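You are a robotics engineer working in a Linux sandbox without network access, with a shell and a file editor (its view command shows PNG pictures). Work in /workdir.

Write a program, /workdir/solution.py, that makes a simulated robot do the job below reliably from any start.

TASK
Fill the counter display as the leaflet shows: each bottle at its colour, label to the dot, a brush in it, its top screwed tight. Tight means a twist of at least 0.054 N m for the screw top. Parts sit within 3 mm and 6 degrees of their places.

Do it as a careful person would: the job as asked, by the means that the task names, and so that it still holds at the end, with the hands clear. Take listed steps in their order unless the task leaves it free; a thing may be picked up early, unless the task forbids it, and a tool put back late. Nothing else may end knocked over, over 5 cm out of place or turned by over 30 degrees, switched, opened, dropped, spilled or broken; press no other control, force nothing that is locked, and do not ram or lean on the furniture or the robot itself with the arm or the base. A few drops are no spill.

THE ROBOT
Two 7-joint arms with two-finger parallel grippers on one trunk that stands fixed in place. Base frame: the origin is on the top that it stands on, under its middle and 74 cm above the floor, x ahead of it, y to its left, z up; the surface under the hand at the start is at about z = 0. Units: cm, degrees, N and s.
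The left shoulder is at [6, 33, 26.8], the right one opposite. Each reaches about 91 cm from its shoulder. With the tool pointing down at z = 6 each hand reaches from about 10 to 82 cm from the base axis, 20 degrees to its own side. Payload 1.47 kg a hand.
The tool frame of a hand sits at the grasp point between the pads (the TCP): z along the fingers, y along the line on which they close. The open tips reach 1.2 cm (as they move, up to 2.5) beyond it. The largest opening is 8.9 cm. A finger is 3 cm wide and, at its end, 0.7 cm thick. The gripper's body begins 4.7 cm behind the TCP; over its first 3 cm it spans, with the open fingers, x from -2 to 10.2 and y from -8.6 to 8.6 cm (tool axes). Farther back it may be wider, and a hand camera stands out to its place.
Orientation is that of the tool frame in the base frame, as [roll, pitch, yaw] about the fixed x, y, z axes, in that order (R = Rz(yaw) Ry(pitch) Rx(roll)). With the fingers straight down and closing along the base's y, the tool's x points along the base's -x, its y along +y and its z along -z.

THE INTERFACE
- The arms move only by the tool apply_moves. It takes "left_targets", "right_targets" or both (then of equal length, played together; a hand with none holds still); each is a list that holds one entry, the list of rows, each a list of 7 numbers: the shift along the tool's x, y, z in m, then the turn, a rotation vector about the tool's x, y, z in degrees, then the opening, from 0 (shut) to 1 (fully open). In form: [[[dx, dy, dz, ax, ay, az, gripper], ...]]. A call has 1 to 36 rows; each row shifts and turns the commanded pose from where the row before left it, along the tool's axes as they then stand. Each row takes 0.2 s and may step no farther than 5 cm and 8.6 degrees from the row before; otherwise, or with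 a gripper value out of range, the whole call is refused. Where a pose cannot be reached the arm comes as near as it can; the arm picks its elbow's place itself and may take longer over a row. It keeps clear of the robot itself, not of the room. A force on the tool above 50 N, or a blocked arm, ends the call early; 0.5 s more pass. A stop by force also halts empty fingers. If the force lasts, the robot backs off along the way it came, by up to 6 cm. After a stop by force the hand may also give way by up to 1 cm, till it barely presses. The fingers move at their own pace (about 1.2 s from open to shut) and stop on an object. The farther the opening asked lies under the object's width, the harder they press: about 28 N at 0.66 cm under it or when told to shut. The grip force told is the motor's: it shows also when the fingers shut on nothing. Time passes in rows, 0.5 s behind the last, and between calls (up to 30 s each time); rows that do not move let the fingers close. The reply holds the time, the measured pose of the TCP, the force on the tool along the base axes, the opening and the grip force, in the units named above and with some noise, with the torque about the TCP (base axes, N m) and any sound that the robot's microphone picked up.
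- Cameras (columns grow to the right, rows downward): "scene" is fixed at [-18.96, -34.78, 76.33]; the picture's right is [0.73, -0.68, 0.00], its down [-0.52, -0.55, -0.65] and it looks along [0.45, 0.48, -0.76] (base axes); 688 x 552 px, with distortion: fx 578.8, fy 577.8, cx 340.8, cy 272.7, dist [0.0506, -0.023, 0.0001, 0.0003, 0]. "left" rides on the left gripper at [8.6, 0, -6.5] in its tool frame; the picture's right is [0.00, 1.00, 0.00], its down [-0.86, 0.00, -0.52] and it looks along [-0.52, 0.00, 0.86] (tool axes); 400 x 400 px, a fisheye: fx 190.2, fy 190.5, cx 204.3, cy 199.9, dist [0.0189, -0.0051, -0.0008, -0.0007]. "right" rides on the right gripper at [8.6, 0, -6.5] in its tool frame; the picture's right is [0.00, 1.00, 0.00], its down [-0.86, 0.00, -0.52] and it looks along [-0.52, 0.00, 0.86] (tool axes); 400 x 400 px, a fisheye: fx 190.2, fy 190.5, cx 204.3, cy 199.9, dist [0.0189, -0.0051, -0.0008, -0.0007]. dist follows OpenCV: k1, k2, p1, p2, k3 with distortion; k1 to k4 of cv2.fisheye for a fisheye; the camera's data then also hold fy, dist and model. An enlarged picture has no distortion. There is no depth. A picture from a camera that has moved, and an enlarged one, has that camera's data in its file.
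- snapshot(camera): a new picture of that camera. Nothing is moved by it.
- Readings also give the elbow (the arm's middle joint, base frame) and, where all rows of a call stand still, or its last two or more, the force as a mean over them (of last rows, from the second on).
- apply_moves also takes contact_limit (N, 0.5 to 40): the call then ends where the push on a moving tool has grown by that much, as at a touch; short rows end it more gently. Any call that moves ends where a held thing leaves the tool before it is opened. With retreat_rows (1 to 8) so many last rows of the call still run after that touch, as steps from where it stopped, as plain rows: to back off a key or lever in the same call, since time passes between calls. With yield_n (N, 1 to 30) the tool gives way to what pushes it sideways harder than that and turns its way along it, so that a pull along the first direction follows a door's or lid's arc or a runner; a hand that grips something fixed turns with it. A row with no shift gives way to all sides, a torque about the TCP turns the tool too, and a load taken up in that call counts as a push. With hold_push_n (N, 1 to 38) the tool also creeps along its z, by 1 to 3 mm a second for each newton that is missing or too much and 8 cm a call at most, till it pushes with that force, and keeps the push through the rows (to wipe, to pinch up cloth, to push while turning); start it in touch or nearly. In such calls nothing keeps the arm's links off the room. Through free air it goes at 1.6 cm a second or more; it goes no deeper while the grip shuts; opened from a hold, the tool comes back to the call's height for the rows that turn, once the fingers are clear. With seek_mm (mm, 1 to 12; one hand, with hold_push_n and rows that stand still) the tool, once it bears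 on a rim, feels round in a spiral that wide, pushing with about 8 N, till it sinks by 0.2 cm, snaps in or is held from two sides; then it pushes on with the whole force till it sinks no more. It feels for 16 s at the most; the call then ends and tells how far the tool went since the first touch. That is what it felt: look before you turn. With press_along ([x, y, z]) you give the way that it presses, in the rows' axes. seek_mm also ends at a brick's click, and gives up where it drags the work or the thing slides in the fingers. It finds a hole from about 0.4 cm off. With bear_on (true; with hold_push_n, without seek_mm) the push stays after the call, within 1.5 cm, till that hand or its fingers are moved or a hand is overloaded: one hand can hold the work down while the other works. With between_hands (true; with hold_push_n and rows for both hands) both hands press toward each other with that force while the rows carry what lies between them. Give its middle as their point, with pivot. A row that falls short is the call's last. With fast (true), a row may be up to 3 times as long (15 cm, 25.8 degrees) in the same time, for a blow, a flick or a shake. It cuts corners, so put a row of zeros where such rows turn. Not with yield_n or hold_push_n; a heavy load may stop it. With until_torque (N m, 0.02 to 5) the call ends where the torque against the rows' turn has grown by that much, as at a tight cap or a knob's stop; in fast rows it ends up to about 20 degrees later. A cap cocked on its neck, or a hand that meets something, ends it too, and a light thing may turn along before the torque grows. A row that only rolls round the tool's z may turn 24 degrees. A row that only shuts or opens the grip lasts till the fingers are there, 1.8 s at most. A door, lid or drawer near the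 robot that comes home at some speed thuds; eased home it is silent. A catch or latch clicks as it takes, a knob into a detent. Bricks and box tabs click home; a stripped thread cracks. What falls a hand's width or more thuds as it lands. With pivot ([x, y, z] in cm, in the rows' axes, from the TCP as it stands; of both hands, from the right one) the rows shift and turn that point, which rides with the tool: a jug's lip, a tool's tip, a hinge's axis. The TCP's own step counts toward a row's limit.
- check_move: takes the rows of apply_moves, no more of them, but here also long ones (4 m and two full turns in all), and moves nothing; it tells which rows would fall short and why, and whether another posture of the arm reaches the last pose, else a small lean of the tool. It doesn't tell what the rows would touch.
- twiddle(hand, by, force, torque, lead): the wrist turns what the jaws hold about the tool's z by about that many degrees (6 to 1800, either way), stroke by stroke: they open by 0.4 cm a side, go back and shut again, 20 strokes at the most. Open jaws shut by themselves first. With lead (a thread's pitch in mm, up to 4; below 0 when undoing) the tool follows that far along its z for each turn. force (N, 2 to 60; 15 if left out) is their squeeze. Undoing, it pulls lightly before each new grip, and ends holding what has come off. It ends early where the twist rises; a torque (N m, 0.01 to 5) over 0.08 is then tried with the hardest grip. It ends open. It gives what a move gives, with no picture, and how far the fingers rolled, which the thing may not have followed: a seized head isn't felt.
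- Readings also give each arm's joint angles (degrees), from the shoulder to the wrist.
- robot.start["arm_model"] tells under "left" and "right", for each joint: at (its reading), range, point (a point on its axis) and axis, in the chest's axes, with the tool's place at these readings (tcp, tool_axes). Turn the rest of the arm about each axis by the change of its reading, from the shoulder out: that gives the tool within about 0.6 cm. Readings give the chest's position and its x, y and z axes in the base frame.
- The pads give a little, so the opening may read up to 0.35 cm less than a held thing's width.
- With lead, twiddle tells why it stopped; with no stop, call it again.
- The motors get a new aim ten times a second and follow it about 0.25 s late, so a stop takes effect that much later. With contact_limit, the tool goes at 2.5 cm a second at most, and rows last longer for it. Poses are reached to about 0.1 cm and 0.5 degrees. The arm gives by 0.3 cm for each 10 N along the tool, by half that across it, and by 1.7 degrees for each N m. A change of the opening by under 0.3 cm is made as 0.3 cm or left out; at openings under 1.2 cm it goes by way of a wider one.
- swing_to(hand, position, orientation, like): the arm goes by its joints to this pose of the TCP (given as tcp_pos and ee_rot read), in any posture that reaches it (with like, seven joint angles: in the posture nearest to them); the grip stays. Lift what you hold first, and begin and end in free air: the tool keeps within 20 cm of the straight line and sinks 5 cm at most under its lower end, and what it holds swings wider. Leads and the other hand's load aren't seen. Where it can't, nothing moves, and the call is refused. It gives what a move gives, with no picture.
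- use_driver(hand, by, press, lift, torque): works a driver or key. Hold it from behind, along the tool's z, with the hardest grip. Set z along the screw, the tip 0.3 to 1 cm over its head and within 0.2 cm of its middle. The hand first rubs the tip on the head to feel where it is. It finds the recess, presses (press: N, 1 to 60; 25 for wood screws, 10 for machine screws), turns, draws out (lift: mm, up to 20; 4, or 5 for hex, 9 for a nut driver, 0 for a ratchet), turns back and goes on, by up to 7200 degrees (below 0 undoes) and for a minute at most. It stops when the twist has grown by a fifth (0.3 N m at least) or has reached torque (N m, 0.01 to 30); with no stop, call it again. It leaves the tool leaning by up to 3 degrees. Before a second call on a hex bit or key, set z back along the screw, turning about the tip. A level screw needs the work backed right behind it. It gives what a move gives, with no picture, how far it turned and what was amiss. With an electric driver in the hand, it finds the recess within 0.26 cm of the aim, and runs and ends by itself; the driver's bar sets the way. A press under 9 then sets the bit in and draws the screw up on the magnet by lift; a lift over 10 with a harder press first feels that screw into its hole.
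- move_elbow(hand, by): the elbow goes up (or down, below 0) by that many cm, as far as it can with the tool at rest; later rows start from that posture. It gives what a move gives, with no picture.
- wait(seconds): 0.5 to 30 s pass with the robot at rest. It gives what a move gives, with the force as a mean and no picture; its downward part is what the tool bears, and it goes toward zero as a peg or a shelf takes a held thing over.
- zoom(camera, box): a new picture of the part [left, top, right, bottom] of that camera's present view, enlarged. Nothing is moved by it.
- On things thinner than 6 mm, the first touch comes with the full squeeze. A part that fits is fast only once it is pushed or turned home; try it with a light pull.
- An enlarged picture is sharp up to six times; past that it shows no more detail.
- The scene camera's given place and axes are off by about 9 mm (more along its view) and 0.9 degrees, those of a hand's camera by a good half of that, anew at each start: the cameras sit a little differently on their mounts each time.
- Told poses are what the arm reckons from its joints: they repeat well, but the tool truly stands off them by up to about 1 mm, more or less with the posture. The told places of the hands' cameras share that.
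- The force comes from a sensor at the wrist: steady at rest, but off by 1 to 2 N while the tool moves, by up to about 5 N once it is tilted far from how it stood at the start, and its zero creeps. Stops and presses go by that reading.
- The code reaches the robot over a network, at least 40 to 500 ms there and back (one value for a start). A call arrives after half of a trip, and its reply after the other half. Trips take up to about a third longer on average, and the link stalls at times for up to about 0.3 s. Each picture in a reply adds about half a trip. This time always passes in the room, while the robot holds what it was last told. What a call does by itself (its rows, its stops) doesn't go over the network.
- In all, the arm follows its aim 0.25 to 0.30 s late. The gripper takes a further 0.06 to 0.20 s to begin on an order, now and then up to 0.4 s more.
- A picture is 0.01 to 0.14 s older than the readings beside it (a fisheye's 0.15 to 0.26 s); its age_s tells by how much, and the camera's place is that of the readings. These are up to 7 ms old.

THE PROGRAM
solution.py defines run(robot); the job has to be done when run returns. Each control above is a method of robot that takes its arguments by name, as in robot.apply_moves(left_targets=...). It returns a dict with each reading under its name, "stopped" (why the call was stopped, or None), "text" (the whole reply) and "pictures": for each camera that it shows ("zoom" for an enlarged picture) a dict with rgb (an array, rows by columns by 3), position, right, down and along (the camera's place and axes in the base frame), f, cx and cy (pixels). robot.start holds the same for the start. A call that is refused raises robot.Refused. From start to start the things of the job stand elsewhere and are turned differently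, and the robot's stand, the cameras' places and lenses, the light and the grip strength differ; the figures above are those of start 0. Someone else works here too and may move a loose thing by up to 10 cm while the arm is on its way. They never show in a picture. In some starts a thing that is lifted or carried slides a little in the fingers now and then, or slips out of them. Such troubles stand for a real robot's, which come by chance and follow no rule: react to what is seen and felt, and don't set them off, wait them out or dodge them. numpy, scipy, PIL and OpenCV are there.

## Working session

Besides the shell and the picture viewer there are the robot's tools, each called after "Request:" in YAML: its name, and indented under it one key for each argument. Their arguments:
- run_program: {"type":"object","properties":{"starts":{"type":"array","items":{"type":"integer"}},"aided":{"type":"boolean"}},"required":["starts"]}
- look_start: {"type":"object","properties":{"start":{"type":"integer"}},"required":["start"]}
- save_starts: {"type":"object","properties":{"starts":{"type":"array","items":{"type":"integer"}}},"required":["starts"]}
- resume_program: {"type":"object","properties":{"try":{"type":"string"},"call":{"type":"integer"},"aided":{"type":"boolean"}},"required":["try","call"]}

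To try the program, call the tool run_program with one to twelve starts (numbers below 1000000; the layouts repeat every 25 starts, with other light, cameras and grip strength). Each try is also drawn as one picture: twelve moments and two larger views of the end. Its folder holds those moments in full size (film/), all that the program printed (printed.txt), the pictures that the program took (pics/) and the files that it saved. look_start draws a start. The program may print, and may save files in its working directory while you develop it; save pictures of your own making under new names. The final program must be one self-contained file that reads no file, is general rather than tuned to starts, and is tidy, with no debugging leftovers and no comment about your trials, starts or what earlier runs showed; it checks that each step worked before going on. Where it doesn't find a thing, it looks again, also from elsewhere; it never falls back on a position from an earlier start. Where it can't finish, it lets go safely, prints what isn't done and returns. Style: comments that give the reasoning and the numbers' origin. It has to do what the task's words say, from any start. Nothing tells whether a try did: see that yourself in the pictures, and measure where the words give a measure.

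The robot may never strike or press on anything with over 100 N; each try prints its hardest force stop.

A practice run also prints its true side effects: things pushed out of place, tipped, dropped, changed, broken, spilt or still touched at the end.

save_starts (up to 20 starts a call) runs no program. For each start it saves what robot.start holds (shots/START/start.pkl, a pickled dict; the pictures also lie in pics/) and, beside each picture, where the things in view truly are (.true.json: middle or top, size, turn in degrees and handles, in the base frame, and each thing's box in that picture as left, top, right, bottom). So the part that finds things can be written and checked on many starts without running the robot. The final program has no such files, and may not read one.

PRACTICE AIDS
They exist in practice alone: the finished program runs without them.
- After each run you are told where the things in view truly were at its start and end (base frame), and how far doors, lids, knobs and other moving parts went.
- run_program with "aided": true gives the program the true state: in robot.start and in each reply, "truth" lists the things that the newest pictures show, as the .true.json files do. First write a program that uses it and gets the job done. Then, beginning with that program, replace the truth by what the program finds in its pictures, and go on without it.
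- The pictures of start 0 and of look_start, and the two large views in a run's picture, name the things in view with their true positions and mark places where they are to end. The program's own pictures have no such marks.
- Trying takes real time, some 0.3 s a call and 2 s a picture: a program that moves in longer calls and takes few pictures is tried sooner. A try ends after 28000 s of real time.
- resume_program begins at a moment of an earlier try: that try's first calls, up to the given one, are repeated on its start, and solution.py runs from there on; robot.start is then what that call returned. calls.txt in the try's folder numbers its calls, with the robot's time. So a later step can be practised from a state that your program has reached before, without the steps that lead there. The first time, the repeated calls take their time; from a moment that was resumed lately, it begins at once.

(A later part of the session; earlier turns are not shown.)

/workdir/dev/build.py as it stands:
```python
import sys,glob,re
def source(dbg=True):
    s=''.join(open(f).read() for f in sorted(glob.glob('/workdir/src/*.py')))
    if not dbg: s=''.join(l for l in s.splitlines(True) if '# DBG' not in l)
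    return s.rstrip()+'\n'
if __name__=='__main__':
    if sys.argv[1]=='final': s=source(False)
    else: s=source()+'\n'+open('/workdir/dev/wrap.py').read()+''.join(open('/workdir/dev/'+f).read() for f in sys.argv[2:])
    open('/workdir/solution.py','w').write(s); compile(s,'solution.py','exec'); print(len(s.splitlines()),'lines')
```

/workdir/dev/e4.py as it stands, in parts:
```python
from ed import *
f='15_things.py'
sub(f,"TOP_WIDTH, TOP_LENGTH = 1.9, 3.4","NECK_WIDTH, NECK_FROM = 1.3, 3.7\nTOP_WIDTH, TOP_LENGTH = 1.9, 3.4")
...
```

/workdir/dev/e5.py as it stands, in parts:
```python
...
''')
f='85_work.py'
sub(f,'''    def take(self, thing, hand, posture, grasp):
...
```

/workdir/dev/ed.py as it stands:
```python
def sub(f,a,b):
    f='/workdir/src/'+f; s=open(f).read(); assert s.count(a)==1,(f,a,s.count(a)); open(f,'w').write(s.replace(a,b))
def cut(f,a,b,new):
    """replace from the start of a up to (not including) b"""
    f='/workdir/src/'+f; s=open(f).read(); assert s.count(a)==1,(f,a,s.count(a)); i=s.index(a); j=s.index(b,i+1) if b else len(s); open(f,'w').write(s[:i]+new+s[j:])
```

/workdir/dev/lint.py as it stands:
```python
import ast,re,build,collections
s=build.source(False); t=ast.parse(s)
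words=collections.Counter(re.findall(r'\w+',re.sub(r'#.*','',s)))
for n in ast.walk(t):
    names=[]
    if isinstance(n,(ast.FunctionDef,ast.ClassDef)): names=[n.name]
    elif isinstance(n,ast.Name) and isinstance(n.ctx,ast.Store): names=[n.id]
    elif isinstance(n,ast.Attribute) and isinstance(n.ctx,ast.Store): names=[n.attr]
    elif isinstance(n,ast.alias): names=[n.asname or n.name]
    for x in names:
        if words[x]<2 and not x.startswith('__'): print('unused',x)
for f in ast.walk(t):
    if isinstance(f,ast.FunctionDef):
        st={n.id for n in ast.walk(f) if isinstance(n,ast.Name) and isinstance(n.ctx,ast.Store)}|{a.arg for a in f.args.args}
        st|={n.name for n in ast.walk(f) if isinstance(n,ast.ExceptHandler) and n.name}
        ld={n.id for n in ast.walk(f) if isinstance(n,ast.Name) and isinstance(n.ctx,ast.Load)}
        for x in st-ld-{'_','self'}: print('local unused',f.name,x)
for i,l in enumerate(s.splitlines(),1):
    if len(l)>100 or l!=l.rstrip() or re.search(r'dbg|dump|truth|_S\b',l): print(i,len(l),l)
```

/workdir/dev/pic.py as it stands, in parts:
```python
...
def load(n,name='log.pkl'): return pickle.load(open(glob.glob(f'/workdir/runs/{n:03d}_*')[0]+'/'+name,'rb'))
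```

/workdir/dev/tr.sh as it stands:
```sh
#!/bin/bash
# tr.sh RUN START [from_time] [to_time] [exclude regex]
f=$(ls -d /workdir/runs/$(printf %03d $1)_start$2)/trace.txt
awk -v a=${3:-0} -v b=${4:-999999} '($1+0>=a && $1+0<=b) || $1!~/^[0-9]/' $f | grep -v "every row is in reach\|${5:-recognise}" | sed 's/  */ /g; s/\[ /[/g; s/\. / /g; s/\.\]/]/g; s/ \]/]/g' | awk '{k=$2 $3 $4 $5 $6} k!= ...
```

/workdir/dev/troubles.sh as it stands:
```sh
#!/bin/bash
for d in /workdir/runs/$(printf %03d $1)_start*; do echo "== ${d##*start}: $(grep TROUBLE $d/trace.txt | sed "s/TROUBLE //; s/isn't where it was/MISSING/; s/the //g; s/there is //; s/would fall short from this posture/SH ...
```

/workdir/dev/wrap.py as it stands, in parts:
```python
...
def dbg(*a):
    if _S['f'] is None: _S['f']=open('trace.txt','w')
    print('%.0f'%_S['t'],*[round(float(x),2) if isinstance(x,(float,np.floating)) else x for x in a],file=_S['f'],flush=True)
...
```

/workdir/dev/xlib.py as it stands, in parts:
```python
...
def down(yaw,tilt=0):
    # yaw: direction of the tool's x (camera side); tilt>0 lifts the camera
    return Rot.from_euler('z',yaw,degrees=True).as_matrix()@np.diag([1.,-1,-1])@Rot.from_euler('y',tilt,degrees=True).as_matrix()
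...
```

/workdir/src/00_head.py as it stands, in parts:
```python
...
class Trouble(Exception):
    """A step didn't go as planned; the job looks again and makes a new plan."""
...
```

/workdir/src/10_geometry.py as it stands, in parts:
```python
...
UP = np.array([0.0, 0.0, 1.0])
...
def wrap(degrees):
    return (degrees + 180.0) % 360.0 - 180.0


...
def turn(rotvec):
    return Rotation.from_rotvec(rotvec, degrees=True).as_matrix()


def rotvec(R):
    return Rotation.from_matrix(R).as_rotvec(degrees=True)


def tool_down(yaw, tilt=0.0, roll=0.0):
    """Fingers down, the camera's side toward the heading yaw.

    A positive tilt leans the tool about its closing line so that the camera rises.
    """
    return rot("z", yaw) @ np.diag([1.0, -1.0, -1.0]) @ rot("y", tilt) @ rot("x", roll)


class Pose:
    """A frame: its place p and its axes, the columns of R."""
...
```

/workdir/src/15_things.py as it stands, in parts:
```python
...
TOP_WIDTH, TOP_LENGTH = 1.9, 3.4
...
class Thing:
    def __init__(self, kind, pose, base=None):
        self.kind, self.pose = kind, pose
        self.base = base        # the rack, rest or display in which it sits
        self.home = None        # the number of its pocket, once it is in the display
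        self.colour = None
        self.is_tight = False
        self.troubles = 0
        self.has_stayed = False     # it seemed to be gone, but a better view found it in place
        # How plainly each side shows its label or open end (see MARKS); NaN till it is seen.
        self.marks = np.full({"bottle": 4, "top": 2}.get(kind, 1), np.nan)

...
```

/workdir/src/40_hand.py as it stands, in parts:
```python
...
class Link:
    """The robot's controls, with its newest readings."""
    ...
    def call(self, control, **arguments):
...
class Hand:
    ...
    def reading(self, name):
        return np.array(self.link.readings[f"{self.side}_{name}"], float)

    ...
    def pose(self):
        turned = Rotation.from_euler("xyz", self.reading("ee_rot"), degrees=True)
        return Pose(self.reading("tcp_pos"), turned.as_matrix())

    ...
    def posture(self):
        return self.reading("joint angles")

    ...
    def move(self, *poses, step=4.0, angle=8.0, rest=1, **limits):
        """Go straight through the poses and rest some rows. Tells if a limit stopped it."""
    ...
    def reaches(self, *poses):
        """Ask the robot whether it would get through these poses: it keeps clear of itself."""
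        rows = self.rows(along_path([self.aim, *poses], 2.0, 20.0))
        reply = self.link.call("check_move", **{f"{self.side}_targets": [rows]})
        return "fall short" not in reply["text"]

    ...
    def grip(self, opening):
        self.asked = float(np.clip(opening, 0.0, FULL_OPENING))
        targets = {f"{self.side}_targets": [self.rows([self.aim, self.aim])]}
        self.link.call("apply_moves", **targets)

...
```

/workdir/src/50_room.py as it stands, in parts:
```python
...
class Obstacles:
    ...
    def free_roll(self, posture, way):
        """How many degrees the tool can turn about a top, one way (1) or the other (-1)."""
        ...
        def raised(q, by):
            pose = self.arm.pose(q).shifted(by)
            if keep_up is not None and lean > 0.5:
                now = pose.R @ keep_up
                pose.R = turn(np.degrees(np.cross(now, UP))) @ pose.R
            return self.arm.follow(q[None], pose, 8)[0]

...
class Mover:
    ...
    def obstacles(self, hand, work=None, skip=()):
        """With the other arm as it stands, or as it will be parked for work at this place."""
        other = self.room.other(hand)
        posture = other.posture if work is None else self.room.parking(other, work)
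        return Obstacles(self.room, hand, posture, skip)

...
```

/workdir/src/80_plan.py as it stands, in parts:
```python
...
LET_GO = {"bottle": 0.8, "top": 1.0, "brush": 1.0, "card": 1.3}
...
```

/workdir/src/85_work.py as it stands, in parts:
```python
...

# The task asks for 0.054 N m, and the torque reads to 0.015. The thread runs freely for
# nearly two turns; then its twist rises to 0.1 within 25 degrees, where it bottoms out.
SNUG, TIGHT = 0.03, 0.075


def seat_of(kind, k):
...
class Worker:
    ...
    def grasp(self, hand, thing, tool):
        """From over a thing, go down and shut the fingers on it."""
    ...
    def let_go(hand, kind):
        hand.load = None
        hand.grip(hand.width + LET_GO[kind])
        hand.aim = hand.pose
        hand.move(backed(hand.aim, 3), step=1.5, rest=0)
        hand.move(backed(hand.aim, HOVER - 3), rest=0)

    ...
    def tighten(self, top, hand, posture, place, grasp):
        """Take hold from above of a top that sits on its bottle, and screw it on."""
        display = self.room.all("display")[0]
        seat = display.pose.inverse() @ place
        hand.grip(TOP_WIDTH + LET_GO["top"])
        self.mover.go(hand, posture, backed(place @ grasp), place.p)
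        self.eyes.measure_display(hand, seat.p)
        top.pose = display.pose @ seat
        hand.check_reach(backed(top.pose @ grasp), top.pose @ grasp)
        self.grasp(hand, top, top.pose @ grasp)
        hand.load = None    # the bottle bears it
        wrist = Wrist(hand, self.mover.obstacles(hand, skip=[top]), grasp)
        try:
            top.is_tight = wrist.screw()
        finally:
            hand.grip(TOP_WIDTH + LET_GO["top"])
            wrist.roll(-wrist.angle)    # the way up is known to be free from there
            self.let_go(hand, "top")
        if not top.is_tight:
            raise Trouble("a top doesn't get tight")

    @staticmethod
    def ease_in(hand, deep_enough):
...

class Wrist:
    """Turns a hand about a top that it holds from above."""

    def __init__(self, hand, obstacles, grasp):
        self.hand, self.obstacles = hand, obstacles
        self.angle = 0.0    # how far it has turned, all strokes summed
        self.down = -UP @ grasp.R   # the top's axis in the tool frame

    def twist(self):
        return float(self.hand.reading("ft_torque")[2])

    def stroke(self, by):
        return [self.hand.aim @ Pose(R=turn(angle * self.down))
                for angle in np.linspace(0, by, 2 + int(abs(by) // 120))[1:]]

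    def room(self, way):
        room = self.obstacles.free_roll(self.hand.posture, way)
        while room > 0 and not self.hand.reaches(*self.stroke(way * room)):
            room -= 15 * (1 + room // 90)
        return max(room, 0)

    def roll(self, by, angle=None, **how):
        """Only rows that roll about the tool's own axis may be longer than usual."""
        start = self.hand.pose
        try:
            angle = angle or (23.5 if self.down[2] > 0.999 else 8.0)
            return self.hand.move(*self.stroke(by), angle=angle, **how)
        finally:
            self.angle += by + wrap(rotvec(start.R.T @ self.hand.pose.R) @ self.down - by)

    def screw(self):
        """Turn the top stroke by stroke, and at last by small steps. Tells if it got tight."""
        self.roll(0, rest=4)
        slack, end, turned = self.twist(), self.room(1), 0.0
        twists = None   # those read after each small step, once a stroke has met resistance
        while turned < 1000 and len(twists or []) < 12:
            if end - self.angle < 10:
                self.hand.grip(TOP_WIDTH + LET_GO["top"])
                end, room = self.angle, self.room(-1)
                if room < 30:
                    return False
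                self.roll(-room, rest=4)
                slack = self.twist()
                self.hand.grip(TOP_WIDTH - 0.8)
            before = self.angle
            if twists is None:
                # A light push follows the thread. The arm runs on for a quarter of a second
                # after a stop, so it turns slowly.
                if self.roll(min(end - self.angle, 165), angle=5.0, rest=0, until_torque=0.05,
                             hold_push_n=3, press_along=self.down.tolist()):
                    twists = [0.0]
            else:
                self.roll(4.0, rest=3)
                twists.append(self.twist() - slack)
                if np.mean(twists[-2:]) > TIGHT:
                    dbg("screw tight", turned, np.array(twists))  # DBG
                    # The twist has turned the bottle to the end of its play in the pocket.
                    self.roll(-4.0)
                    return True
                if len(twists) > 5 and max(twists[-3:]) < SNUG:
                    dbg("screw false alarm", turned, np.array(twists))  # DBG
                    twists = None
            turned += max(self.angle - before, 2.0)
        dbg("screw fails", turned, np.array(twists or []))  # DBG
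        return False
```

```bash
cd /workdir; grep -E "TIGHTEN|screw |gripped top|TROUBLE|REPORT top|feel top|torque grew" runs/045_start241/trace.txt | cut -c1-190 | head -50; W=500 dev/troubles.sh 45
```

```text
267 TROUBLE a bottle isn't where it was
571 TROUBLE a bottle isn't where it was
1092 gripped top right 1.88 [ 0.01 -0.02  0.  ]
1109 feel top -0.01 1.42
1117 TIGHTEN right [  68.  -39.   -5.  163.   10.   83. -156.] 30.0
1136 gripped top right 1.84 [ 0.02 -0.04 -0.04]
1240   TEXT apply_moves ['stopped in row 2 (right hand): the torque grew by the amount asked; the commanded pose is now the measured one']
1243 screw tight 516.55 [0.   0.12 0.12]
1276 gripped top right 1.88 [-0.02  0.05 -0.  ]
1308 gripped top right 1.88 [ 0.03 -0.   -0.01]
1358 gripped top left 1.88 [ 0.03  0.05 -0.04]
1378 feel top -0.01 0.0
1385 TIGHTEN left [ 86.  15.  -0. 110.   0.  56. 123.] 0.0
1395 gripped top left 1.88 [ 0.01 -0.01 -0.04]
1420 TROUBLE a top doesn't get tight
1440 gripped top left 1.88 [-0.03  0.    0.04]
1459 feel top 0.05 0.48
1467 TIGHTEN left [ 80.  15.  -0. 110.   0.  56.  88.] 0.0
1476 gripped top left 1.84 [ 0.01  0.04 -0.  ]
1538   TEXT apply_moves ['stopped in row 23 (left hand): the torque grew by the amount asked; the commanded pose is now the measured one']
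1543 screw tight 716.8 [0.   0.05 0.07 0.07 0.09]
1577 gripped top left 1.88 [-0.05 -0.01  0.04]
1607 gripped top left 1.84 [-0.01  0.02  0.02]
1625 feel top 0.04 1.43
1635 TIGHTEN left [ 75.  15.   0. 109.  -0.  56. 112.] 0.0
1644 gripped top left 1.88 [0.01 0.01 0.03]
1696   TEXT apply_moves ['stopped in row 14 (left hand): the torque grew by the amount asked; the commanded pose is now the measured one']
1699 screw tight 710.3 [0.   0.05 0.1 ]
1723 gripped top left 1.88 [ 0.01  0.04 -0.  ]
1760 gripped top left 1.88 [ 0.03 -0.02 -0.03]
1777 feel top -0.01 0.04
1785 TIGHTEN left [ 70.  17.  -0. 106.   0.  57.  47.] 0.0
1793 gripped top left 1.88 [ 0.02 -0.05 -0.  ]
1844   TEXT apply_moves ['stopped in row 29 (left hand): the torque grew by the amount asked; the commanded pose is now the measured one']
1851 screw tight 723.1 [0.   0.05 0.07 0.07 0.07 0.21]
1872 gripped top left 1.88 [ 0.01 -0.03  0.02]
1888 feel top -0.02 0.41
1896 TIGHTEN left [ 65.  20.  -0. 103.   0.  58.  42.] 0.0
1903 gripped top left 1.88 [-0.05  0.02  0.08]
1958   TEXT apply_moves ['stopped in row 29 (left hand): the torque grew by the amount asked; the commanded pose is now the measured one']
1964 screw tight 718.4 [0.   0.06 0.07 0.07 0.08]
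1970 TIGHTEN left [ 86.  15.  -0. 110.   0.  56. 123.] 0.0
1982 gripped top left 1.88 [-0.01  0.01 -0.01]
2048   TEXT apply_moves ['stopped in row 5 (left hand): the torque grew by the amount asked; the commanded pose is now the measured one']
2052 screw tight 488.1 [0.   0.01 0.07 0.09]
2128 REPORT screw top (0.0 0.0 z6.7 y144 t0) (-0.0 0.1 z6.7 y-25 t0)
== 211: 
== 224: 470 a bottle MISSING;1547 a top doesn't get tight;
== 229: 
== 231: 
== 233: 479 a bottle MISSING;
== 235: 402 a bottle MISSING;973 a top MISSING;1119 a top doesn't get tight;
== 237: 377 bottle doesn't go into its pocket;410 a bottle MISSING;
== 240: 
== 241: 267 a bottle MISSING;571,1420 a top doesn't get tight;
== 243: 1842 a card MISSING;
== 244: 247 a bottle MISSING;
== 247: 
```

```bash
cd /workdir; grep -E "^[0-9]+ 12(2[0-9]|3[0-9]|4[0-9])\." runs/045_start241/calls.txt | tr '\n' ';'; W=200 dev/tr.sh 45 241 1110 1250; W=200 dev/tr.sh 45 241 1385 1425;  grep -E "^[0-9]+ 1(39[0-9]|4[01][0-9])\." runs/045_start241/calls.txt | tr '\n' ';'; sed -n '/^1395/,/^1420/p' runs/045_start241/trace.txt | cut -c1-260; cat dev/drop0.py | head -30; cat dev/r2.py | head -30
```

```text
776 1220.6 s apply_moves;777 1222.5 s apply_moves;778 1225.3 s apply_moves;779 1226.6 s apply_moves;780 1226.7 s check_move;781 1229.3 s apply_moves;782 1231.0 s apply_moves;783 1233.7 s apply_moves;784 1235.1 s apply_moves;785 1235.2 s check_move;786 1237.8 s apply_moves;787 1239.6 s apply_moves;788 1240.5 s apply_moves;789 1242.0 s apply_moves;790 1243.4 s apply_moves;791 1244.4 s apply_moves;792 1245.4 s apply_moves;793 1246.8 s apply_moves;794 1247.7 s apply_moves;795 1248.7 s apply_moves;796 1249.5 s apply_moves;1111 pressed -0.9 [0.7 -1.5 7.4]
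1117 TIGHTEN right [68 -39 -5 163 10 83 -156] 30.0
1130 dots [0, 1, 2] [0.03 -0.02 0] 0.0
1136 gripped top right 1.84 [0.02 -0.04 -0.04]
1240 TEXT apply_moves ['stopped in row 2 (right hand): the torque grew by the amount asked; the commanded pose is now the measured one']
1243 screw tight 516.55 [0 0.12 0.12]
1250 DONE top 1 (array([4.16, 21.77, -6.2]), -179.0, 90)
1385 TIGHTEN left [86 15 -0 110 0 56 123] 0.0
1389 dots [1, 2, 3] [-0 0.01 0] -0.02
1395 gripped top left 1.88 [0.01 -0.01 -0.04]
1420 TROUBLE a top doesn't get tight
1424 marks top [nan 0.06]
1424 plan home 2.3
1424 TAKE top 2 [9.13 1.42 0.95] left lean 38.0 [36 17 12 133 35 73 -154]
882 1390.0 s apply_moves;883 1392.9 s apply_moves;884 1394.6 s apply_moves;885 1396.2 s apply_moves;886 1396.3 s check_move;887 1401.5 s apply_moves;888 1402.8 s apply_moves;889 1403.0 s check_move;890 1405.6 s apply_moves;891 1407.5 s apply_moves;892 1414.2 s apply_moves;893 1415.2 s apply_moves;894 1415.3 s check_move;895 1416.1 s apply_moves;896 1417.7 s apply_moves;897 1418.5 s apply_moves;898 1419.5 s apply_moves;1395 gripped top left 1.88 [ 0.01 -0.01 -0.04]
1396   TEXT check_move ['every row is in reach']
1403   TEXT check_move ['every row is in reach']
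1415   TEXT check_move ['every row is in reach']
1420 TROUBLE a top doesn't get tight

def _do(self):
    self.finder.look_round(); dump(self,'seen'); self.step('bottle')
    room=self.room; D=room.all('display')[0]; rng=np.random.default_rng(int(abs(D.pose.p[0]*1e4)))
    for kind in('brush','top','card'):
        for n,thing in enumerate(list(room.all(kind))):
            if kind=='top' and n>3: break
            try:
                self.eyes.study(thing); seat=seat_of(kind,n)
                plan=Planner(room,self.mover,thing,seat).best_take(); hand=plan[0]
                self.worker.take(thing,*plan)
                if hand.load is None: continue
                f=0 if (rng.random()<.35 and kind!='top') or kind=='card' else rng.random()**(1.5 if kind=='brush' else .7)
                if f:
                    hand.move(hand.aim.raised(max(0,15-hand.aim.p[2])),rest=0)
                    by=(D.pose.at(seat)-hand.aim.p)*(1,1,0)*f
                    if not hand.reaches(hand.aim.shifted(by)): by=by*0
                    hand.move(hand.aim.shifted(by),rest=0)
                at=(hand.pose@hand.hold).at(CORES[kind].mean(axis=0)); hand.load=None; hand.grip(hand.width+1.5); room.things.remove(thing)
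                self.link.call('wait',seconds=1.5); before=list(_S['truth'])
                t=at*(1,1,0)+UP*2.5
                self.eyes.close_up(t,12 if kind=='card' else 8,from_above); a=len(_S['log'])-1
                N={'brush':'bottle brush insert','top':'screw top','card':'header card'}[kind]
                T=[x for x in _S['truth'] if x['name']==N and not any(norm(vec(*x['centre'])-o.pose.at((0,0,{'brush':2.6,'top':1.7,'card':5.5}[kind])))<1 for o in room.all(kind)) and not any(norm(vec(*x['centre'])-c)<.5 for c in _S.get('old',[]))]
                T=min(T,key=lambda x:norm(vec(*x['centre'])[:2]-at[:2]),default=None)
                if T:
                    c=vec(*T['centre']); _S.setdefault('old',[]).append(c)
                    self.eyes.close_up(c,10 if kind=='card' else 5,lambda l:abs(l[2]-.82)*8+1)
                dbg('DROP',kind,'f',f,'from',at,'pic',a,'->',T and (c,'moved',round(norm((c-at)[:2]),1),'tilt',T['tilt'],'rack',room.all('rack')[0].pose.local(c),'disp',D.pose.local(c)))
            except SETBACKS as e: dbg('TROUBLE',e)
from env import *
cases=[]
for d in sorted(glob.glob('/workdir/runs/02[89]_*')+glob.glob('/workdir/runs/035_*')):
    T=[int(l.split()[0]) for l in open(d+'/trace.txt') if 'TROUBLE there is no free way' in l]
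    for f in sorted(glob.glob(d+'/state_trouble_*')):
        t=int(f.split('_')[-1][:-4])
        if any(abs(t-x)<=1 for x in T): cases.append((d,t))
n=0;ok=0;tt=0
for d,t in cases:
    job=load_state(d,'trouble_%d'%t); side=[l for l in open(d+'/trace.txt') if 'no free way' in l and abs(int(l.split()[0])-t)<=1][0].split()[-2]
    h=[h for h in job.room.hands if h.side==side][0]
    if not h.failed_postures: continue
    o=job.mover.obstacles(h); b=job.mover.balls(h)
    for g in h.failed_postures[-1:] if '130' not in d else h.failed_postures[:4]:
        out,entry=o.way_out(h.posture,b),o.way_out(g,b)
        if out is not None: job.link.readings[side+'_joint angles']=out
        ku=h.hold.R[:,2] if h.load is not None and h.load.kind=='bottle' else None; res=[]
        for seed in (0,1,2):
            t0=time.time(); w=o.for_swings().route(g if entry is None else entry,b,ku,seed); dt=time.time()-t0; res.append('%s/%.1fs'%(w and len(w),dt)); n+=1; ok+=w is not None; tt+=dt
        print(d[-12:],t,side,h.load and h.load.kind,out is not None,entry is not None,'%.1f %.1f'%(o.for_swings().arm_spare(h.posture[None],b)[0],o.for_swings().arm_spare(g[None],b)[0]),*res)
print(ok,n,tt)
```

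```bash
cd /workdir/dev; cat > j1.py <<'E'

def run(robot):
    link=Link(robot); link.readings=dict(robot.start,pictures={'left':None,'right':None},arm_model=robot.start.get('arm_model') or _AM)
    h=Hand(link,'right'); h.asked=1.1
    def show(t): print(t,h.reading('wrist_force'),h.reading('ft_torque'),h.opening,h.pose.p,round(h.pose.yaw,1),h.posture.round())
    show('start'); grasp=Pose(R=tool_down(0,30)); w=Wrist(h,None,grasp); print(h.pose.R@w.down)
    w.roll(0,rest=4); show('rest')
    link.call('snapshot',camera='right'); link.call('snapshot',camera='scene')
    h.grip(2.9); w.roll(0,rest=4); show('open')
    for i in range(3): w.roll(-8,rest=3); show('back')
    for i in range(5): w.roll(8,rest=3); show('forth')
    w.roll(-40,rest=3); show('back'); h.grip(1.1); show('shut')
    for i in range(8): w.roll(5,rest=3); show('turn')
E
python3 - <<'E'
import pickle
am=pickle.load(open('/workdir/runs/045_start241/log.pkl','rb'))['start']['arm_model']
open('j1am.py','w').write('\n_AM=%r\n'%am)
E
python3 build.py dev j1am.py j1.py
```

```text
2912 lines
```

Request:
resume_program:
  try: "045_start241"
  call: 790
  aided: true

```text
start 241: the program ran to its end; ended at 1276 s after 23 calls; force stops 0; side effects: bt cap is still touched; picture: runs/046_start241/film.png
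truly, at the start (base frame, cm): counter display middle [17.3, -18.7, 1.1], turned 7.0 degrees; square bottle middle [17.1, 29.4, 2.5], turned 2.0 degrees; bottle brush insert middle [20.4, -37.6, 3.4], turned -78.0 degrees; square bottle middle [26.9, -55.0, 2.5], turned -89.0 degrees; bottle brush insert middle [21.2, -41.0, 3.4], turned -78.0 degrees; square bottle middle [30.9, 11.1, 2.5], turned 35.0 degrees; bottle brush insert middle [21.9, -44.4, 3.4], turned -78.0 degrees; square bottle middle [17.8, 17.8, 2.5], turned 104.0 degrees; bottle brush insert middle [24.3, -36.7, 3.4], turned -78.0 degrees; square bottle middle [28.8, 26.0, 2.5], turned -124.0 degrees; bottle brush insert middle [25.1, -40.2, 3.4], turned -78.0 degrees; square bottle middle [20.0, -58.2, 2.5], turned -123.0 degrees; bottle brush insert middle [25.8, -43.6, 3.4], turned -78.0 degrees; header card middle [36.5, -38.6, 6.1], turned -58.0 degrees; screw top middle [17.0, -0.9, 1.0], turned 16.0 degrees; screw top middle [9.1, 1.5, 1.0], turned -179.0 degrees
truly, at the end (base frame, cm): counter display middle [17.3, -18.7, 1.1], turned 7.0 degrees; square bottle middle [5.0, -20.3, 3.7], turned 7.0 degrees; bottle brush insert middle [5.0, -20.3, 4.6], turned 33.0 degrees; square bottle middle [9.9, -19.6, 3.7], turned 7.0 degrees; bottle brush insert middle [14.8, -19.0, 4.5], turned 8.0 degrees; square bottle middle [14.9, -19.0, 3.7], turned 7.0 degrees; bottle brush insert middle [29.7, -17.1, 4.5], turned -85.0 degrees; square bottle middle [19.8, -18.3, 3.7], turned 7.0 degrees; bottle brush insert middle [9.9, -19.6, 4.5], turned -21.0 degrees; square bottle middle [24.8, -17.7, 3.7], turned 7.0 degrees; bottle brush insert middle [19.8, -18.3, 4.5], turned -22.0 degrees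; square bottle middle [29.8, -17.0, 3.7], turned 7.0 degrees; bottle brush insert middle [24.8, -17.7, 4.5], turned 5.0 degrees; header card middle [36.5, -38.6, 6.1], turned -58.0 degrees; screw top middle [17.0, -0.9, 1.0], turned 16.0 degrees; screw top middle [9.1, 1.5, 1.0], turned -179.0 degrees
1.84 [  4.87 -20.37   8.22] -122.1 [  83.  -30.   -6.  171.    8.   69. -164.]
[-0.   -0.01 -1.  ]
rest [-0.3 -0.4 -0.4] [0.07 0.08 0.  ] 1.84 [  4.87 -20.37   8.22] -122.1 [  83.  -30.   -6.  171.    8.   69. -164.]
open [ 0.2 -0.6 -0.5] [ 0.05  0.06 -0.02] 2.93 [  4.87 -20.37   8.21] -122.1 [  83.  -30.   -6.  171.    8.   69. -164.]
back [ 0.3 -0.7 -0.3] [ 0.07  0.07 -0.02] 2.93 [  4.86 -20.39   8.2 ] -113.9 [  85.  -29.   -4.  170.    6.   69. -168.]
back [ 0.2 -0.6 -0.7] [0.02 0.05 0.  ] 2.93 [  4.88 -20.35   8.2 ] -106.0 [  88.  -28.   -3.  169.    5.   69. -171.]
back [ 0.3 -0.9 -0.5] [ 0.08  0.06 -0.01] 2.93 [  4.94 -20.39   8.16] -98.1 [  90.  -27.   -1.  169.    3.   69. -175.]
forth [ 0.4 -0.6 -0.3] [ 0.05  0.07 -0.02] 2.93 [  4.9  -20.35   8.16] -105.7 [  88.  -28.   -3.  169.    5.   69. -172.]
forth [ 0.3 -0.8 -0.4] [ 0.08  0.07 -0.03] 2.93 [  4.86 -20.35   8.14] -113.9 [  85.  -29.   -4.  170.    6.   69. -168.]
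forth [ 0.1 -0.7 -0.5] [ 0.06  0.06 -0.02] 2.93 [  4.9  -20.32   8.14] -122.0 [  83.  -30.   -5.  171.    8.   68. -164.]
forth [ 0.4 -0.8 -0.5] [ 0.07  0.09 -0.04] 2.93 [  4.86 -20.33   8.13] -130.2 [  80.  -32.   -7.  172.   10.   68. -160.]
forth [ 0.2 -1.  -0.3] [ 0.12  0.06 -0.05] 2.93 [  4.88 -20.35   8.18] -137.9 [  77.  -34.   -8.  174.   11.   68. -157.]
back [ 0.2 -0.8 -0.3] [0.07 0.04 0.  ] 2.93 [  4.87 -20.36   8.16] -98.2 [  90.  -27.   -1.  169.    3.   69. -175.]
shut [ 0.3 -1.  -0.5] [0.08 0.05 0.01] 1.88 [  4.87 -20.35   8.16] -98.0 [  90.  -27.   -1.  169.    3.   69. -175.]
turn [-0.3 -0.1 -0.6] [0.11 0.06 0.01] 1.88 [  4.93 -20.35   8.17] -102.8 [  88.  -28.   -2.  169.    4.   69. -173.]
turn [ 0.1 -0.4 -0.4] [0.1  0.04 0.  ] 1.88 [  4.91 -20.36   8.17] -108.1 [  87.  -28.   -3.  170.    5.   69. -171.]
turn [ 0.1 -0.1 -0.4] [ 0.1   0.06 -0.01] 1.88 [  4.9  -20.37   8.16] -112.9 [  85.  -29.   -4.  170.    6.   69. -168.]
turn [-0.9  0.1 -0.4] [0.06 0.08 0.02] 1.88 [  4.91 -20.36   8.16] -117.8 [  84.  -30.   -4.  171.    7.   69. -166.]
turn [ 0.  -0.8 -0.2] [ 0.13  0.1  -0.03] 1.88 [  4.9  -20.34   8.15] -123.2 [  82.  -31.   -5.  171.    8.   68. -164.]
turn [-0.2 -0.6 -0.1] [ 0.12  0.08 -0.01] 1.88 [  4.9  -20.32   8.15] -128.2 [  80.  -32.   -6.  172.    9.   68. -161.]
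turn [-0.3 -0.3 -0.6] [ 0.11  0.07 -0.02] 1.88 [  4.89 -20.35   8.15] -132.8 [  79.  -33.   -7.  173.   10.   68. -159.]
turn [-0.5  0.  -0.5] [ 0.14  0.09 -0.02] 1.88 [  4.89 -20.33   8.2 ] -138.2 [  77.  -34.   -7.  174.   11.   68. -156.]
```

```bash
cd /workdir/dev; cat > j1.py <<'E'

def run(robot):
    link=Link(robot); link.readings=dict(robot.start,pictures={'left':None,'right':None},arm_model=robot.start.get('arm_model') or _AM)
    h=Hand(link,'right'); h.asked=2.9
    def show(t): print(t,h.reading('wrist_force'),h.reading('ft_torque'),h.opening,h.pose.p,round(h.pose.yaw,1),h.posture.round())
    print('\n'); show('start'); grasp=Pose(R=tool_down(0,30)); w=Wrist(h,None,grasp)
    w.roll(0,rest=4); show('rest')
    link.call('snapshot',camera='right'); link.call('snapshot',camera='scene')
    for i in range(6): w.roll(8,rest=3); show('forth')
    for i in range(6): w.roll(-8,rest=3); show('back')
E
python3 build.py dev j1am.py j1.py; head -3 ../runs/046_start241/printed.txt
```

```text
2909 lines
start [-0.2 -0.5 -0.4] [ 0.07  0.09 -0.01] 1.84 [  4.87 -20.37   8.22] -122.1 [  83.  -30.   -6.  171.    8.   69. -164.]
[-0.   -0.01 -1.  ]
rest [-0.3 -0.4 -0.4] [0.07 0.08 0.  ] 1.84 [  4.87 -20.37   8.22] -122.1 [  83.  -30.   -6.  171.    8.   69. -164.]
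```

Request:
resume_program:
  try: "045_start241"
  call: 786

```text
start 241: the program ran to its end; ended at 1258 s after 15 calls; force stops 0; side effects: bt bottle green is still touched; picture: runs/047_start241/film.png
truly, at the start (base frame, cm): counter display middle [17.3, -18.7, 1.1], turned 7.0 degrees; square bottle middle [17.1, 29.4, 2.5], turned 2.0 degrees; bottle brush insert middle [20.4, -37.6, 3.4], turned -78.0 degrees; square bottle middle [26.9, -55.0, 2.5], turned -89.0 degrees; bottle brush insert middle [21.2, -41.0, 3.4], turned -78.0 degrees; square bottle middle [30.9, 11.1, 2.5], turned 35.0 degrees; bottle brush insert middle [21.9, -44.4, 3.4], turned -78.0 degrees; square bottle middle [17.8, 17.8, 2.5], turned 104.0 degrees; bottle brush insert middle [24.3, -36.7, 3.4], turned -78.0 degrees; square bottle middle [28.8, 26.0, 2.5], turned -124.0 degrees; bottle brush insert middle [25.1, -40.2, 3.4], turned -78.0 degrees; square bottle middle [20.0, -58.2, 2.5], turned -123.0 degrees; bottle brush insert middle [25.8, -43.6, 3.4], turned -78.0 degrees; header card middle [36.5, -38.6, 6.1], turned -58.0 degrees; screw top middle [17.0, -0.9, 1.0], turned 16.0 degrees; screw top middle [9.1, 1.5, 1.0], turned -179.0 degrees
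truly, at the end (base frame, cm): counter display middle [17.3, -18.7, 1.1], turned 7.0 degrees; square bottle middle [5.1, -20.1, 3.8], turned 8.0 degrees; bottle brush insert middle [5.2, -20.0, 4.7], turned 38.0 degrees; square bottle middle [9.9, -19.6, 3.7], turned 7.0 degrees; bottle brush insert middle [14.8, -19.0, 4.5], turned 8.0 degrees; square bottle middle [14.9, -19.0, 3.7], turned 7.0 degrees; bottle brush insert middle [29.7, -17.1, 4.5], turned -85.0 degrees; square bottle middle [19.8, -18.3, 3.7], turned 7.0 degrees; bottle brush insert middle [9.9, -19.6, 4.5], turned -21.0 degrees; square bottle middle [24.8, -17.7, 3.7], turned 7.0 degrees; bottle brush insert middle [19.8, -18.3, 4.5], turned -22.0 degrees; square bottle middle [29.8, -17.0, 3.7], turned 7.0 degrees; bottle brush insert middle [24.8, -17.7, 4.5], turned 5.0 degrees; header card middle [36.5, -38.6, 6.1], turned -58.0 degrees; screw top middle [17.0, -0.9, 1.0], turned 16.0 degrees; screw top middle [9.1, 1.5, 1.0], turned -179.0 degrees


start [ 0.9 -7.4  7.6] [-0.16 -0.06 -0.13] 2.93 [  4.91 -20.48   7.94] -112.8 [  86.  -29.   -4.  170.    6.   68. -168.]
rest [ 1.2 -7.2  7.8] [-0.15 -0.07 -0.12] 2.93 [  4.91 -20.41   7.97] -112.8 [  86.  -29.   -4.  170.    6.   68. -168.]
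forth [ 1.2 -4.1  4.8] [-0.05 -0.01 -0.08] 2.93 [  4.97 -20.26   7.98] -120.5 [  83.  -30.   -5.  171.    8.   68. -165.]
forth [ 0.1 -2.2  2.9] [ 0.02  0.08 -0.03] 2.93 [  4.92 -20.2    7.95] -128.5 [  81.  -32.   -6.  172.    9.   67. -161.]
forth [-2.  -0.8  2.6] [0.09 0.18 0.  ] 2.89 [  4.86 -20.2    7.91] -136.0 [  78.  -34.   -8.  174.   11.   67. -158.]
forth [-2.4 -0.8  3.1] [0.12 0.18 0.  ] 2.89 [  4.86 -20.12   7.96] -143.9 [  75.  -37.   -9.  176.   12.   67. -154.]
forth [-4.3 -0.5  6. ] [0.17 0.24 0.03] 2.93 [  4.86 -20.13   7.97] -151.9 [  72.  -40.  -10.  177.   13.   67. -150.]
forth [-0.1 -0.1  1.8] [ 0.15  0.07 -0.04] 2.89 [  4.94 -20.2    7.9 ] -160.2 [  68.  -44.  -10.  180.   14.   67. -145.]
back [ 0.2 -0.8 -0.5] [ 0.09  0.07 -0.05] 2.83 [  4.95 -20.22   7.85] -152.5 [  72.  -40.  -10.  178.   13.   67. -150.]
back [ 0.5 -1.1 -0.2] [ 0.09  0.06 -0.04] 2.83 [  4.92 -20.21   7.85] -144.5 [  75.  -37.   -9.  176.   12.   67. -154.]
back [-0.4 -1.5  0.6] [ 0.05  0.06 -0.04] 2.89 [  4.92 -20.27   7.86] -136.7 [  78.  -34.   -8.  174.   10.   67. -157.]
back [-0.1 -3.4  2.3] [-0.03  0.07 -0.08] 2.89 [  4.9  -20.26   7.9 ] -128.6 [  81.  -32.   -7.  172.    9.   67. -161.]
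back [ 0.3 -5.6  4.9] [-0.13  0.01 -0.11] 2.93 [  4.88 -20.35   7.93] -120.7 [  84.  -30.   -6.  171.    8.   68. -165.]
back [ 1.5 -6.3  6.8] [-0.12 -0.09 -0.1 ] 2.93 [  4.89 -20.34   7.97] -112.8 [  86.  -29.   -4.  170.    6.   68. -168.]
```

```bash
cd /workdir/dev; python3 - <<'E'
from ed import *
sub('85_work.py','''# The task asks for 0.054 N m, and the torque reads to 0.015. The thread runs freely for
# nearly two turns; then its twist rises to 0.1 within 25 degrees, where it bottoms out.
SNUG, TIGHT = 0.03, 0.075
''','''# The task asks for 0.054 N m, and the torque reads to 0.015. The thread runs freely for
# nearly two turns; then its twist rises to 0.1 within 25 degrees, where it bottoms out.
SNUG, TIGHT = 0.03, 0.075
FREE_THREAD, LEAD = 690.0, 0.25     # degrees, and cm for each turn
''')
sub('15_things.py','''        self.is_tight = False
''','''        self.turned, self.is_tight = 0.0, False     # how far a top is screwed on
''')
sub('85_work.py','''        try:
            top.is_tight = wrist.screw()
        finally:
            hand.grip(TOP_WIDTH + LET_GO["top"])
            wrist.roll(-wrist.angle)    # the way up is known to be free from there
            self.let_go(hand, "top")
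        if not top.is_tight:
            raise Trouble("a top doesn't get tight")
''','''        try:
            has_stopped = wrist.screw()
        finally:
            top.turned += wrist.turned
            wrist.go_back(wrist.angle)  # the way up is known to be free from there
            self.let_go(hand, "top")
        # A twist before the thread's end may come from the hand meeting something. It
        # counts only if a new hold on a top that is well on its way meets it at once.
        top.is_tight = has_stopped and (top.turned > FREE_THREAD
                                        or (top.turned > 360 and wrist.turned < 25))
        if not top.is_tight:
            hand.failed_postures.append(posture)
            raise Trouble("a top doesn't get tight")
''')
cut('85_work.py','''class Wrist:''',None,'''class Wrist:
    """Turns a hand about a top that it holds from above."""

    def __init__(self, hand, obstacles, grasp):
        self.hand, self.obstacles = hand, obstacles
        self.down = -UP @ grasp.R   # the top's axis in the tool frame
        self.height = hand.aim.p[2]
        self.angle = 0.0    # where the hand stands, from where it took hold
        self.turned = 0.0   # how far it has turned the top

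    def twist(self):
        return float(self.hand.reading("ft_torque")[2])

    def stroke(self, by, rise=0.0):
        return [self.hand.aim.raised(rise) @ Pose(R=turn(angle * self.down))
                for angle in np.linspace(0, by, 2 + int(abs(by) // 120))[0 if rise else 1:]]

    def room(self, way, known=0.0):
        room = max(self.obstacles.free_roll(self.hand.posture, way), known)
        while room > 0 and not self.hand.reaches(*self.stroke(way * room)):
            room -= 15 * (1 + room // 90)
        return max(room, 0)

    def roll(self, by, rise=0.0, angle=None, **how):
        """Only rows that roll about the tool's own axis may be longer than usual."""
        start = self.hand.pose
        try:
            angle = angle or (23.5 if self.down[2] > 0.999 else 8.0)
            return self.hand.move(*self.stroke(by, rise), angle=angle, **how)
        finally:
            self.angle += by + wrap(rotvec(start.R.T @ self.hand.pose.R) @ self.down - by)

    def go_back(self, by):
        """Open and roll back. Each stroke's push takes the hand a little lower than the top."""
        self.hand.grip(TOP_WIDTH + LET_GO["top"])
        self.roll(-by, self.height - LEAD * self.turned / 360 - self.hand.aim.p[2], rest=4)

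    def screw(self):
        """Turn the top stroke by stroke, at last by small steps. Tells if the twist got TIGHT."""
        self.roll(0, rest=4)
        slack, begin, end = self.twist(), 0.0, self.room(1)
        twists = None   # those read after each small step, once a stroke has met resistance
        for _ in range(80):
            if self.turned > FREE_THREAD + 300 or len(twists or []) > 11:
                break
            if end - self.angle < 10:
                end, room = self.angle, self.room(-1, self.angle - begin)
                if room < 25:
                    break
                self.go_back(room)
                slack, begin = self.twist(), self.angle
                dbg("  back", room, slack, self.hand.reading("wrist_force"), self.hand.pose.p[2] - self.height)  # DBG
                self.hand.grip(TOP_WIDTH - 0.8)
            before = self.angle
            try:
                if twists is None:
                    # A light push follows the thread. The arm runs on for a quarter of a
                    # second after a stop, so it turns slowly.
                    if self.roll(min(end - self.angle, 165), angle=5.0, rest=0, until_torque=0.05,
                                 hold_push_n=3, press_along=self.down.tolist()):
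                        twists = [0.0]
                    continue
                self.roll(4.0, rest=3)
            finally:
                self.turned += self.angle - before
            twists.append(self.twist() - slack)
            if np.mean(twists[-2:]) > TIGHT:
                dbg("screw tight", self.turned, np.array(twists))  # DBG
                # The twist has turned the bottle to the end of its play in the pocket.
                self.roll(-4.0)
                return True
            if len(twists) > 5 and max(twists[-3:]) < SNUG:
                dbg("screw false alarm", self.turned, np.array(twists))  # DBG
                twists = None
        dbg("screw fails", self.turned, np.array(twists or []))  # DBG
        return False
''')
E
python3 lint.py; W=170 ./tr.sh 45 237 330 440; W=170 ./tr.sh 45 243 1825 1860;  W=170 ./tr.sh 45 235 960 1125 | grep -v recognise
```

```text
unused run
331 confirm bottle 0.85 [-0.03 -0.05 0] 0.04 0.89
338 gripped bottle right 2.8 [0.01 -0 -0.02]
339 PUT home 2.3 [23.51 -12.5 1.2] [50 -32 0 165 0 47 -130]
347 dots [0, 1, 2, 3] [0.02 0 0] -0.03
354 feel bottle 1.18
357 pressed 0.54 [-1.5 -1.4 6.1]
374 TEXT apply_moves ['the right tool went since the first touch: [-0.11, -0.59, 0.01]']
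374 sought 0.55 [-0.4 0.9 4.4]
377 TROUBLE the bottle doesn't go into its pocket
377 PUT stand 2.3 [40 -6 0] [38 3 -0 134 -0 43 128]
388 set down bottle 1.16 [-0.1 0 0.8]
396 marks bottle [nan 0.13 nan nan]
400 marks bottle [nan 0.13 0.2 nan]
404 plan home 2.3
404 TAKE bottle 2 [26.82 12.08 1.85] right lean 0.03 [65 14 -0 120 0 46 -121]
410 confirm bottle -0.0 [0.1 0 0] 0.0 0.88
410 TROUBLE a bottle isn't where it was
432 spots [1 0.97 0.86 0.84 0.76 0.58 0.49 0.4 0.4 0.35 0.25 0.2 0.19 0.18 0.18 0.18 0.18 0.15]
436 found bottle [35.09 7.76 1.85] 1.0 (array([-0.09, 0.04, 0.65]), 25.0, 0)
440 marks bottle [2.49 nan nan nan]
440 plan home 2.3
440 TAKE bottle 2 [35.09 7.76 1.85] right lean 0.03 [54 14 0 119 -0 46 29]
1829 DONE top 6 (array([-0.15, 5 , -0.5]), 163.0, 0)
1829 plan home 2.3
1829 TAKE card 0 [33.21 -25.37 6.1] left lean 0.03 [65 37 0 72 -0 71 149]
1833 confirm card 1.0 [0.15 0.14 0] 0.52 0.9
1840 gripped card left 0.15 [0.04 -0.03 0.09]
1842 TEXT apply_moves ['stopped in row 5 (left hand): the held thing left the tool; the commanded pose is now the measured one']
1842 TROUBLE a card isn't where it was
1845 confirm card 0.97 [0.1 0.16 0] 0.66 1.0
1845 plan home 2.3
1845 TAKE card 0 [33.46 -25.08 6.1] left lean 0.03 [65 37 0 73 -0 70 150]
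1851 confirm card 0.98 [0.14 0.15 0] 0.59 0.9
1858 gripped card left 0.15 [-0.04 -0.06 -0.04]
1859 PUT home 2.3 [25.5 -1.51 0.8] [61 -13 0 133 0 60 152]
965 confirm top 0.84 [0.03 0.08 0] 0.0 0.85
971 gripped top right 1.12 [-0.03 -0.02 0.04]
973 TROUBLE a top isn't where it was
994 spots [0.85 0.84 0.78 0.76 0.71 0.68 0.66 0.58 0.58 0.53 0.41 0.39 0.26 0.22 0.22 0.19 0.18 0.17]
998 found top [29.26 16.9 1.7] 1.0 (array([-10.16, 15.8 , -0.7]), -149.0, 90)
998 plan home 2.3
998 TAKE top 0 [29.26 16.9 1.7] right lean 0.03 [65 23 0 107 0 50 -55]
1005 confirm top 0.89 [-0.04 0.09 0] 0.0 0.85
1011 gripped top right 1.84 [-0.01 -0 0.08]
1012 PUT home 2.3 [18.57 21.43 5.5] [77 20 -0 102 0 58 -104]
1018 dots [0, 1] [0.01 0 0] 0.01
1028 feel top -0.01 1.4
1030 pressed -0.87 [0.2 -4 9.6]
1035 TIGHTEN right [71 37 6 75 0 83 -165] 15.0
1040 dots [0, 1] [-0.08 -0.02 0] -0.04
1045 gripped top right 1.87 [0.05 -0.04 0.06]
1065 TEXT apply_moves ['stopped in row 27 (right hand): the torque grew by the amount asked; the commanded pose is now the measured one']
1072 screw false alarm 305.69 [0 0 -0.01 -0.01 -0.01 0]
1111 screw fails 486.41 [0 0.05 0.05 0.06 0.05 0.05 0.05 0.05 0.05 0.03 0.04 0.04]
1119 TROUBLE a top doesn't get tight
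```

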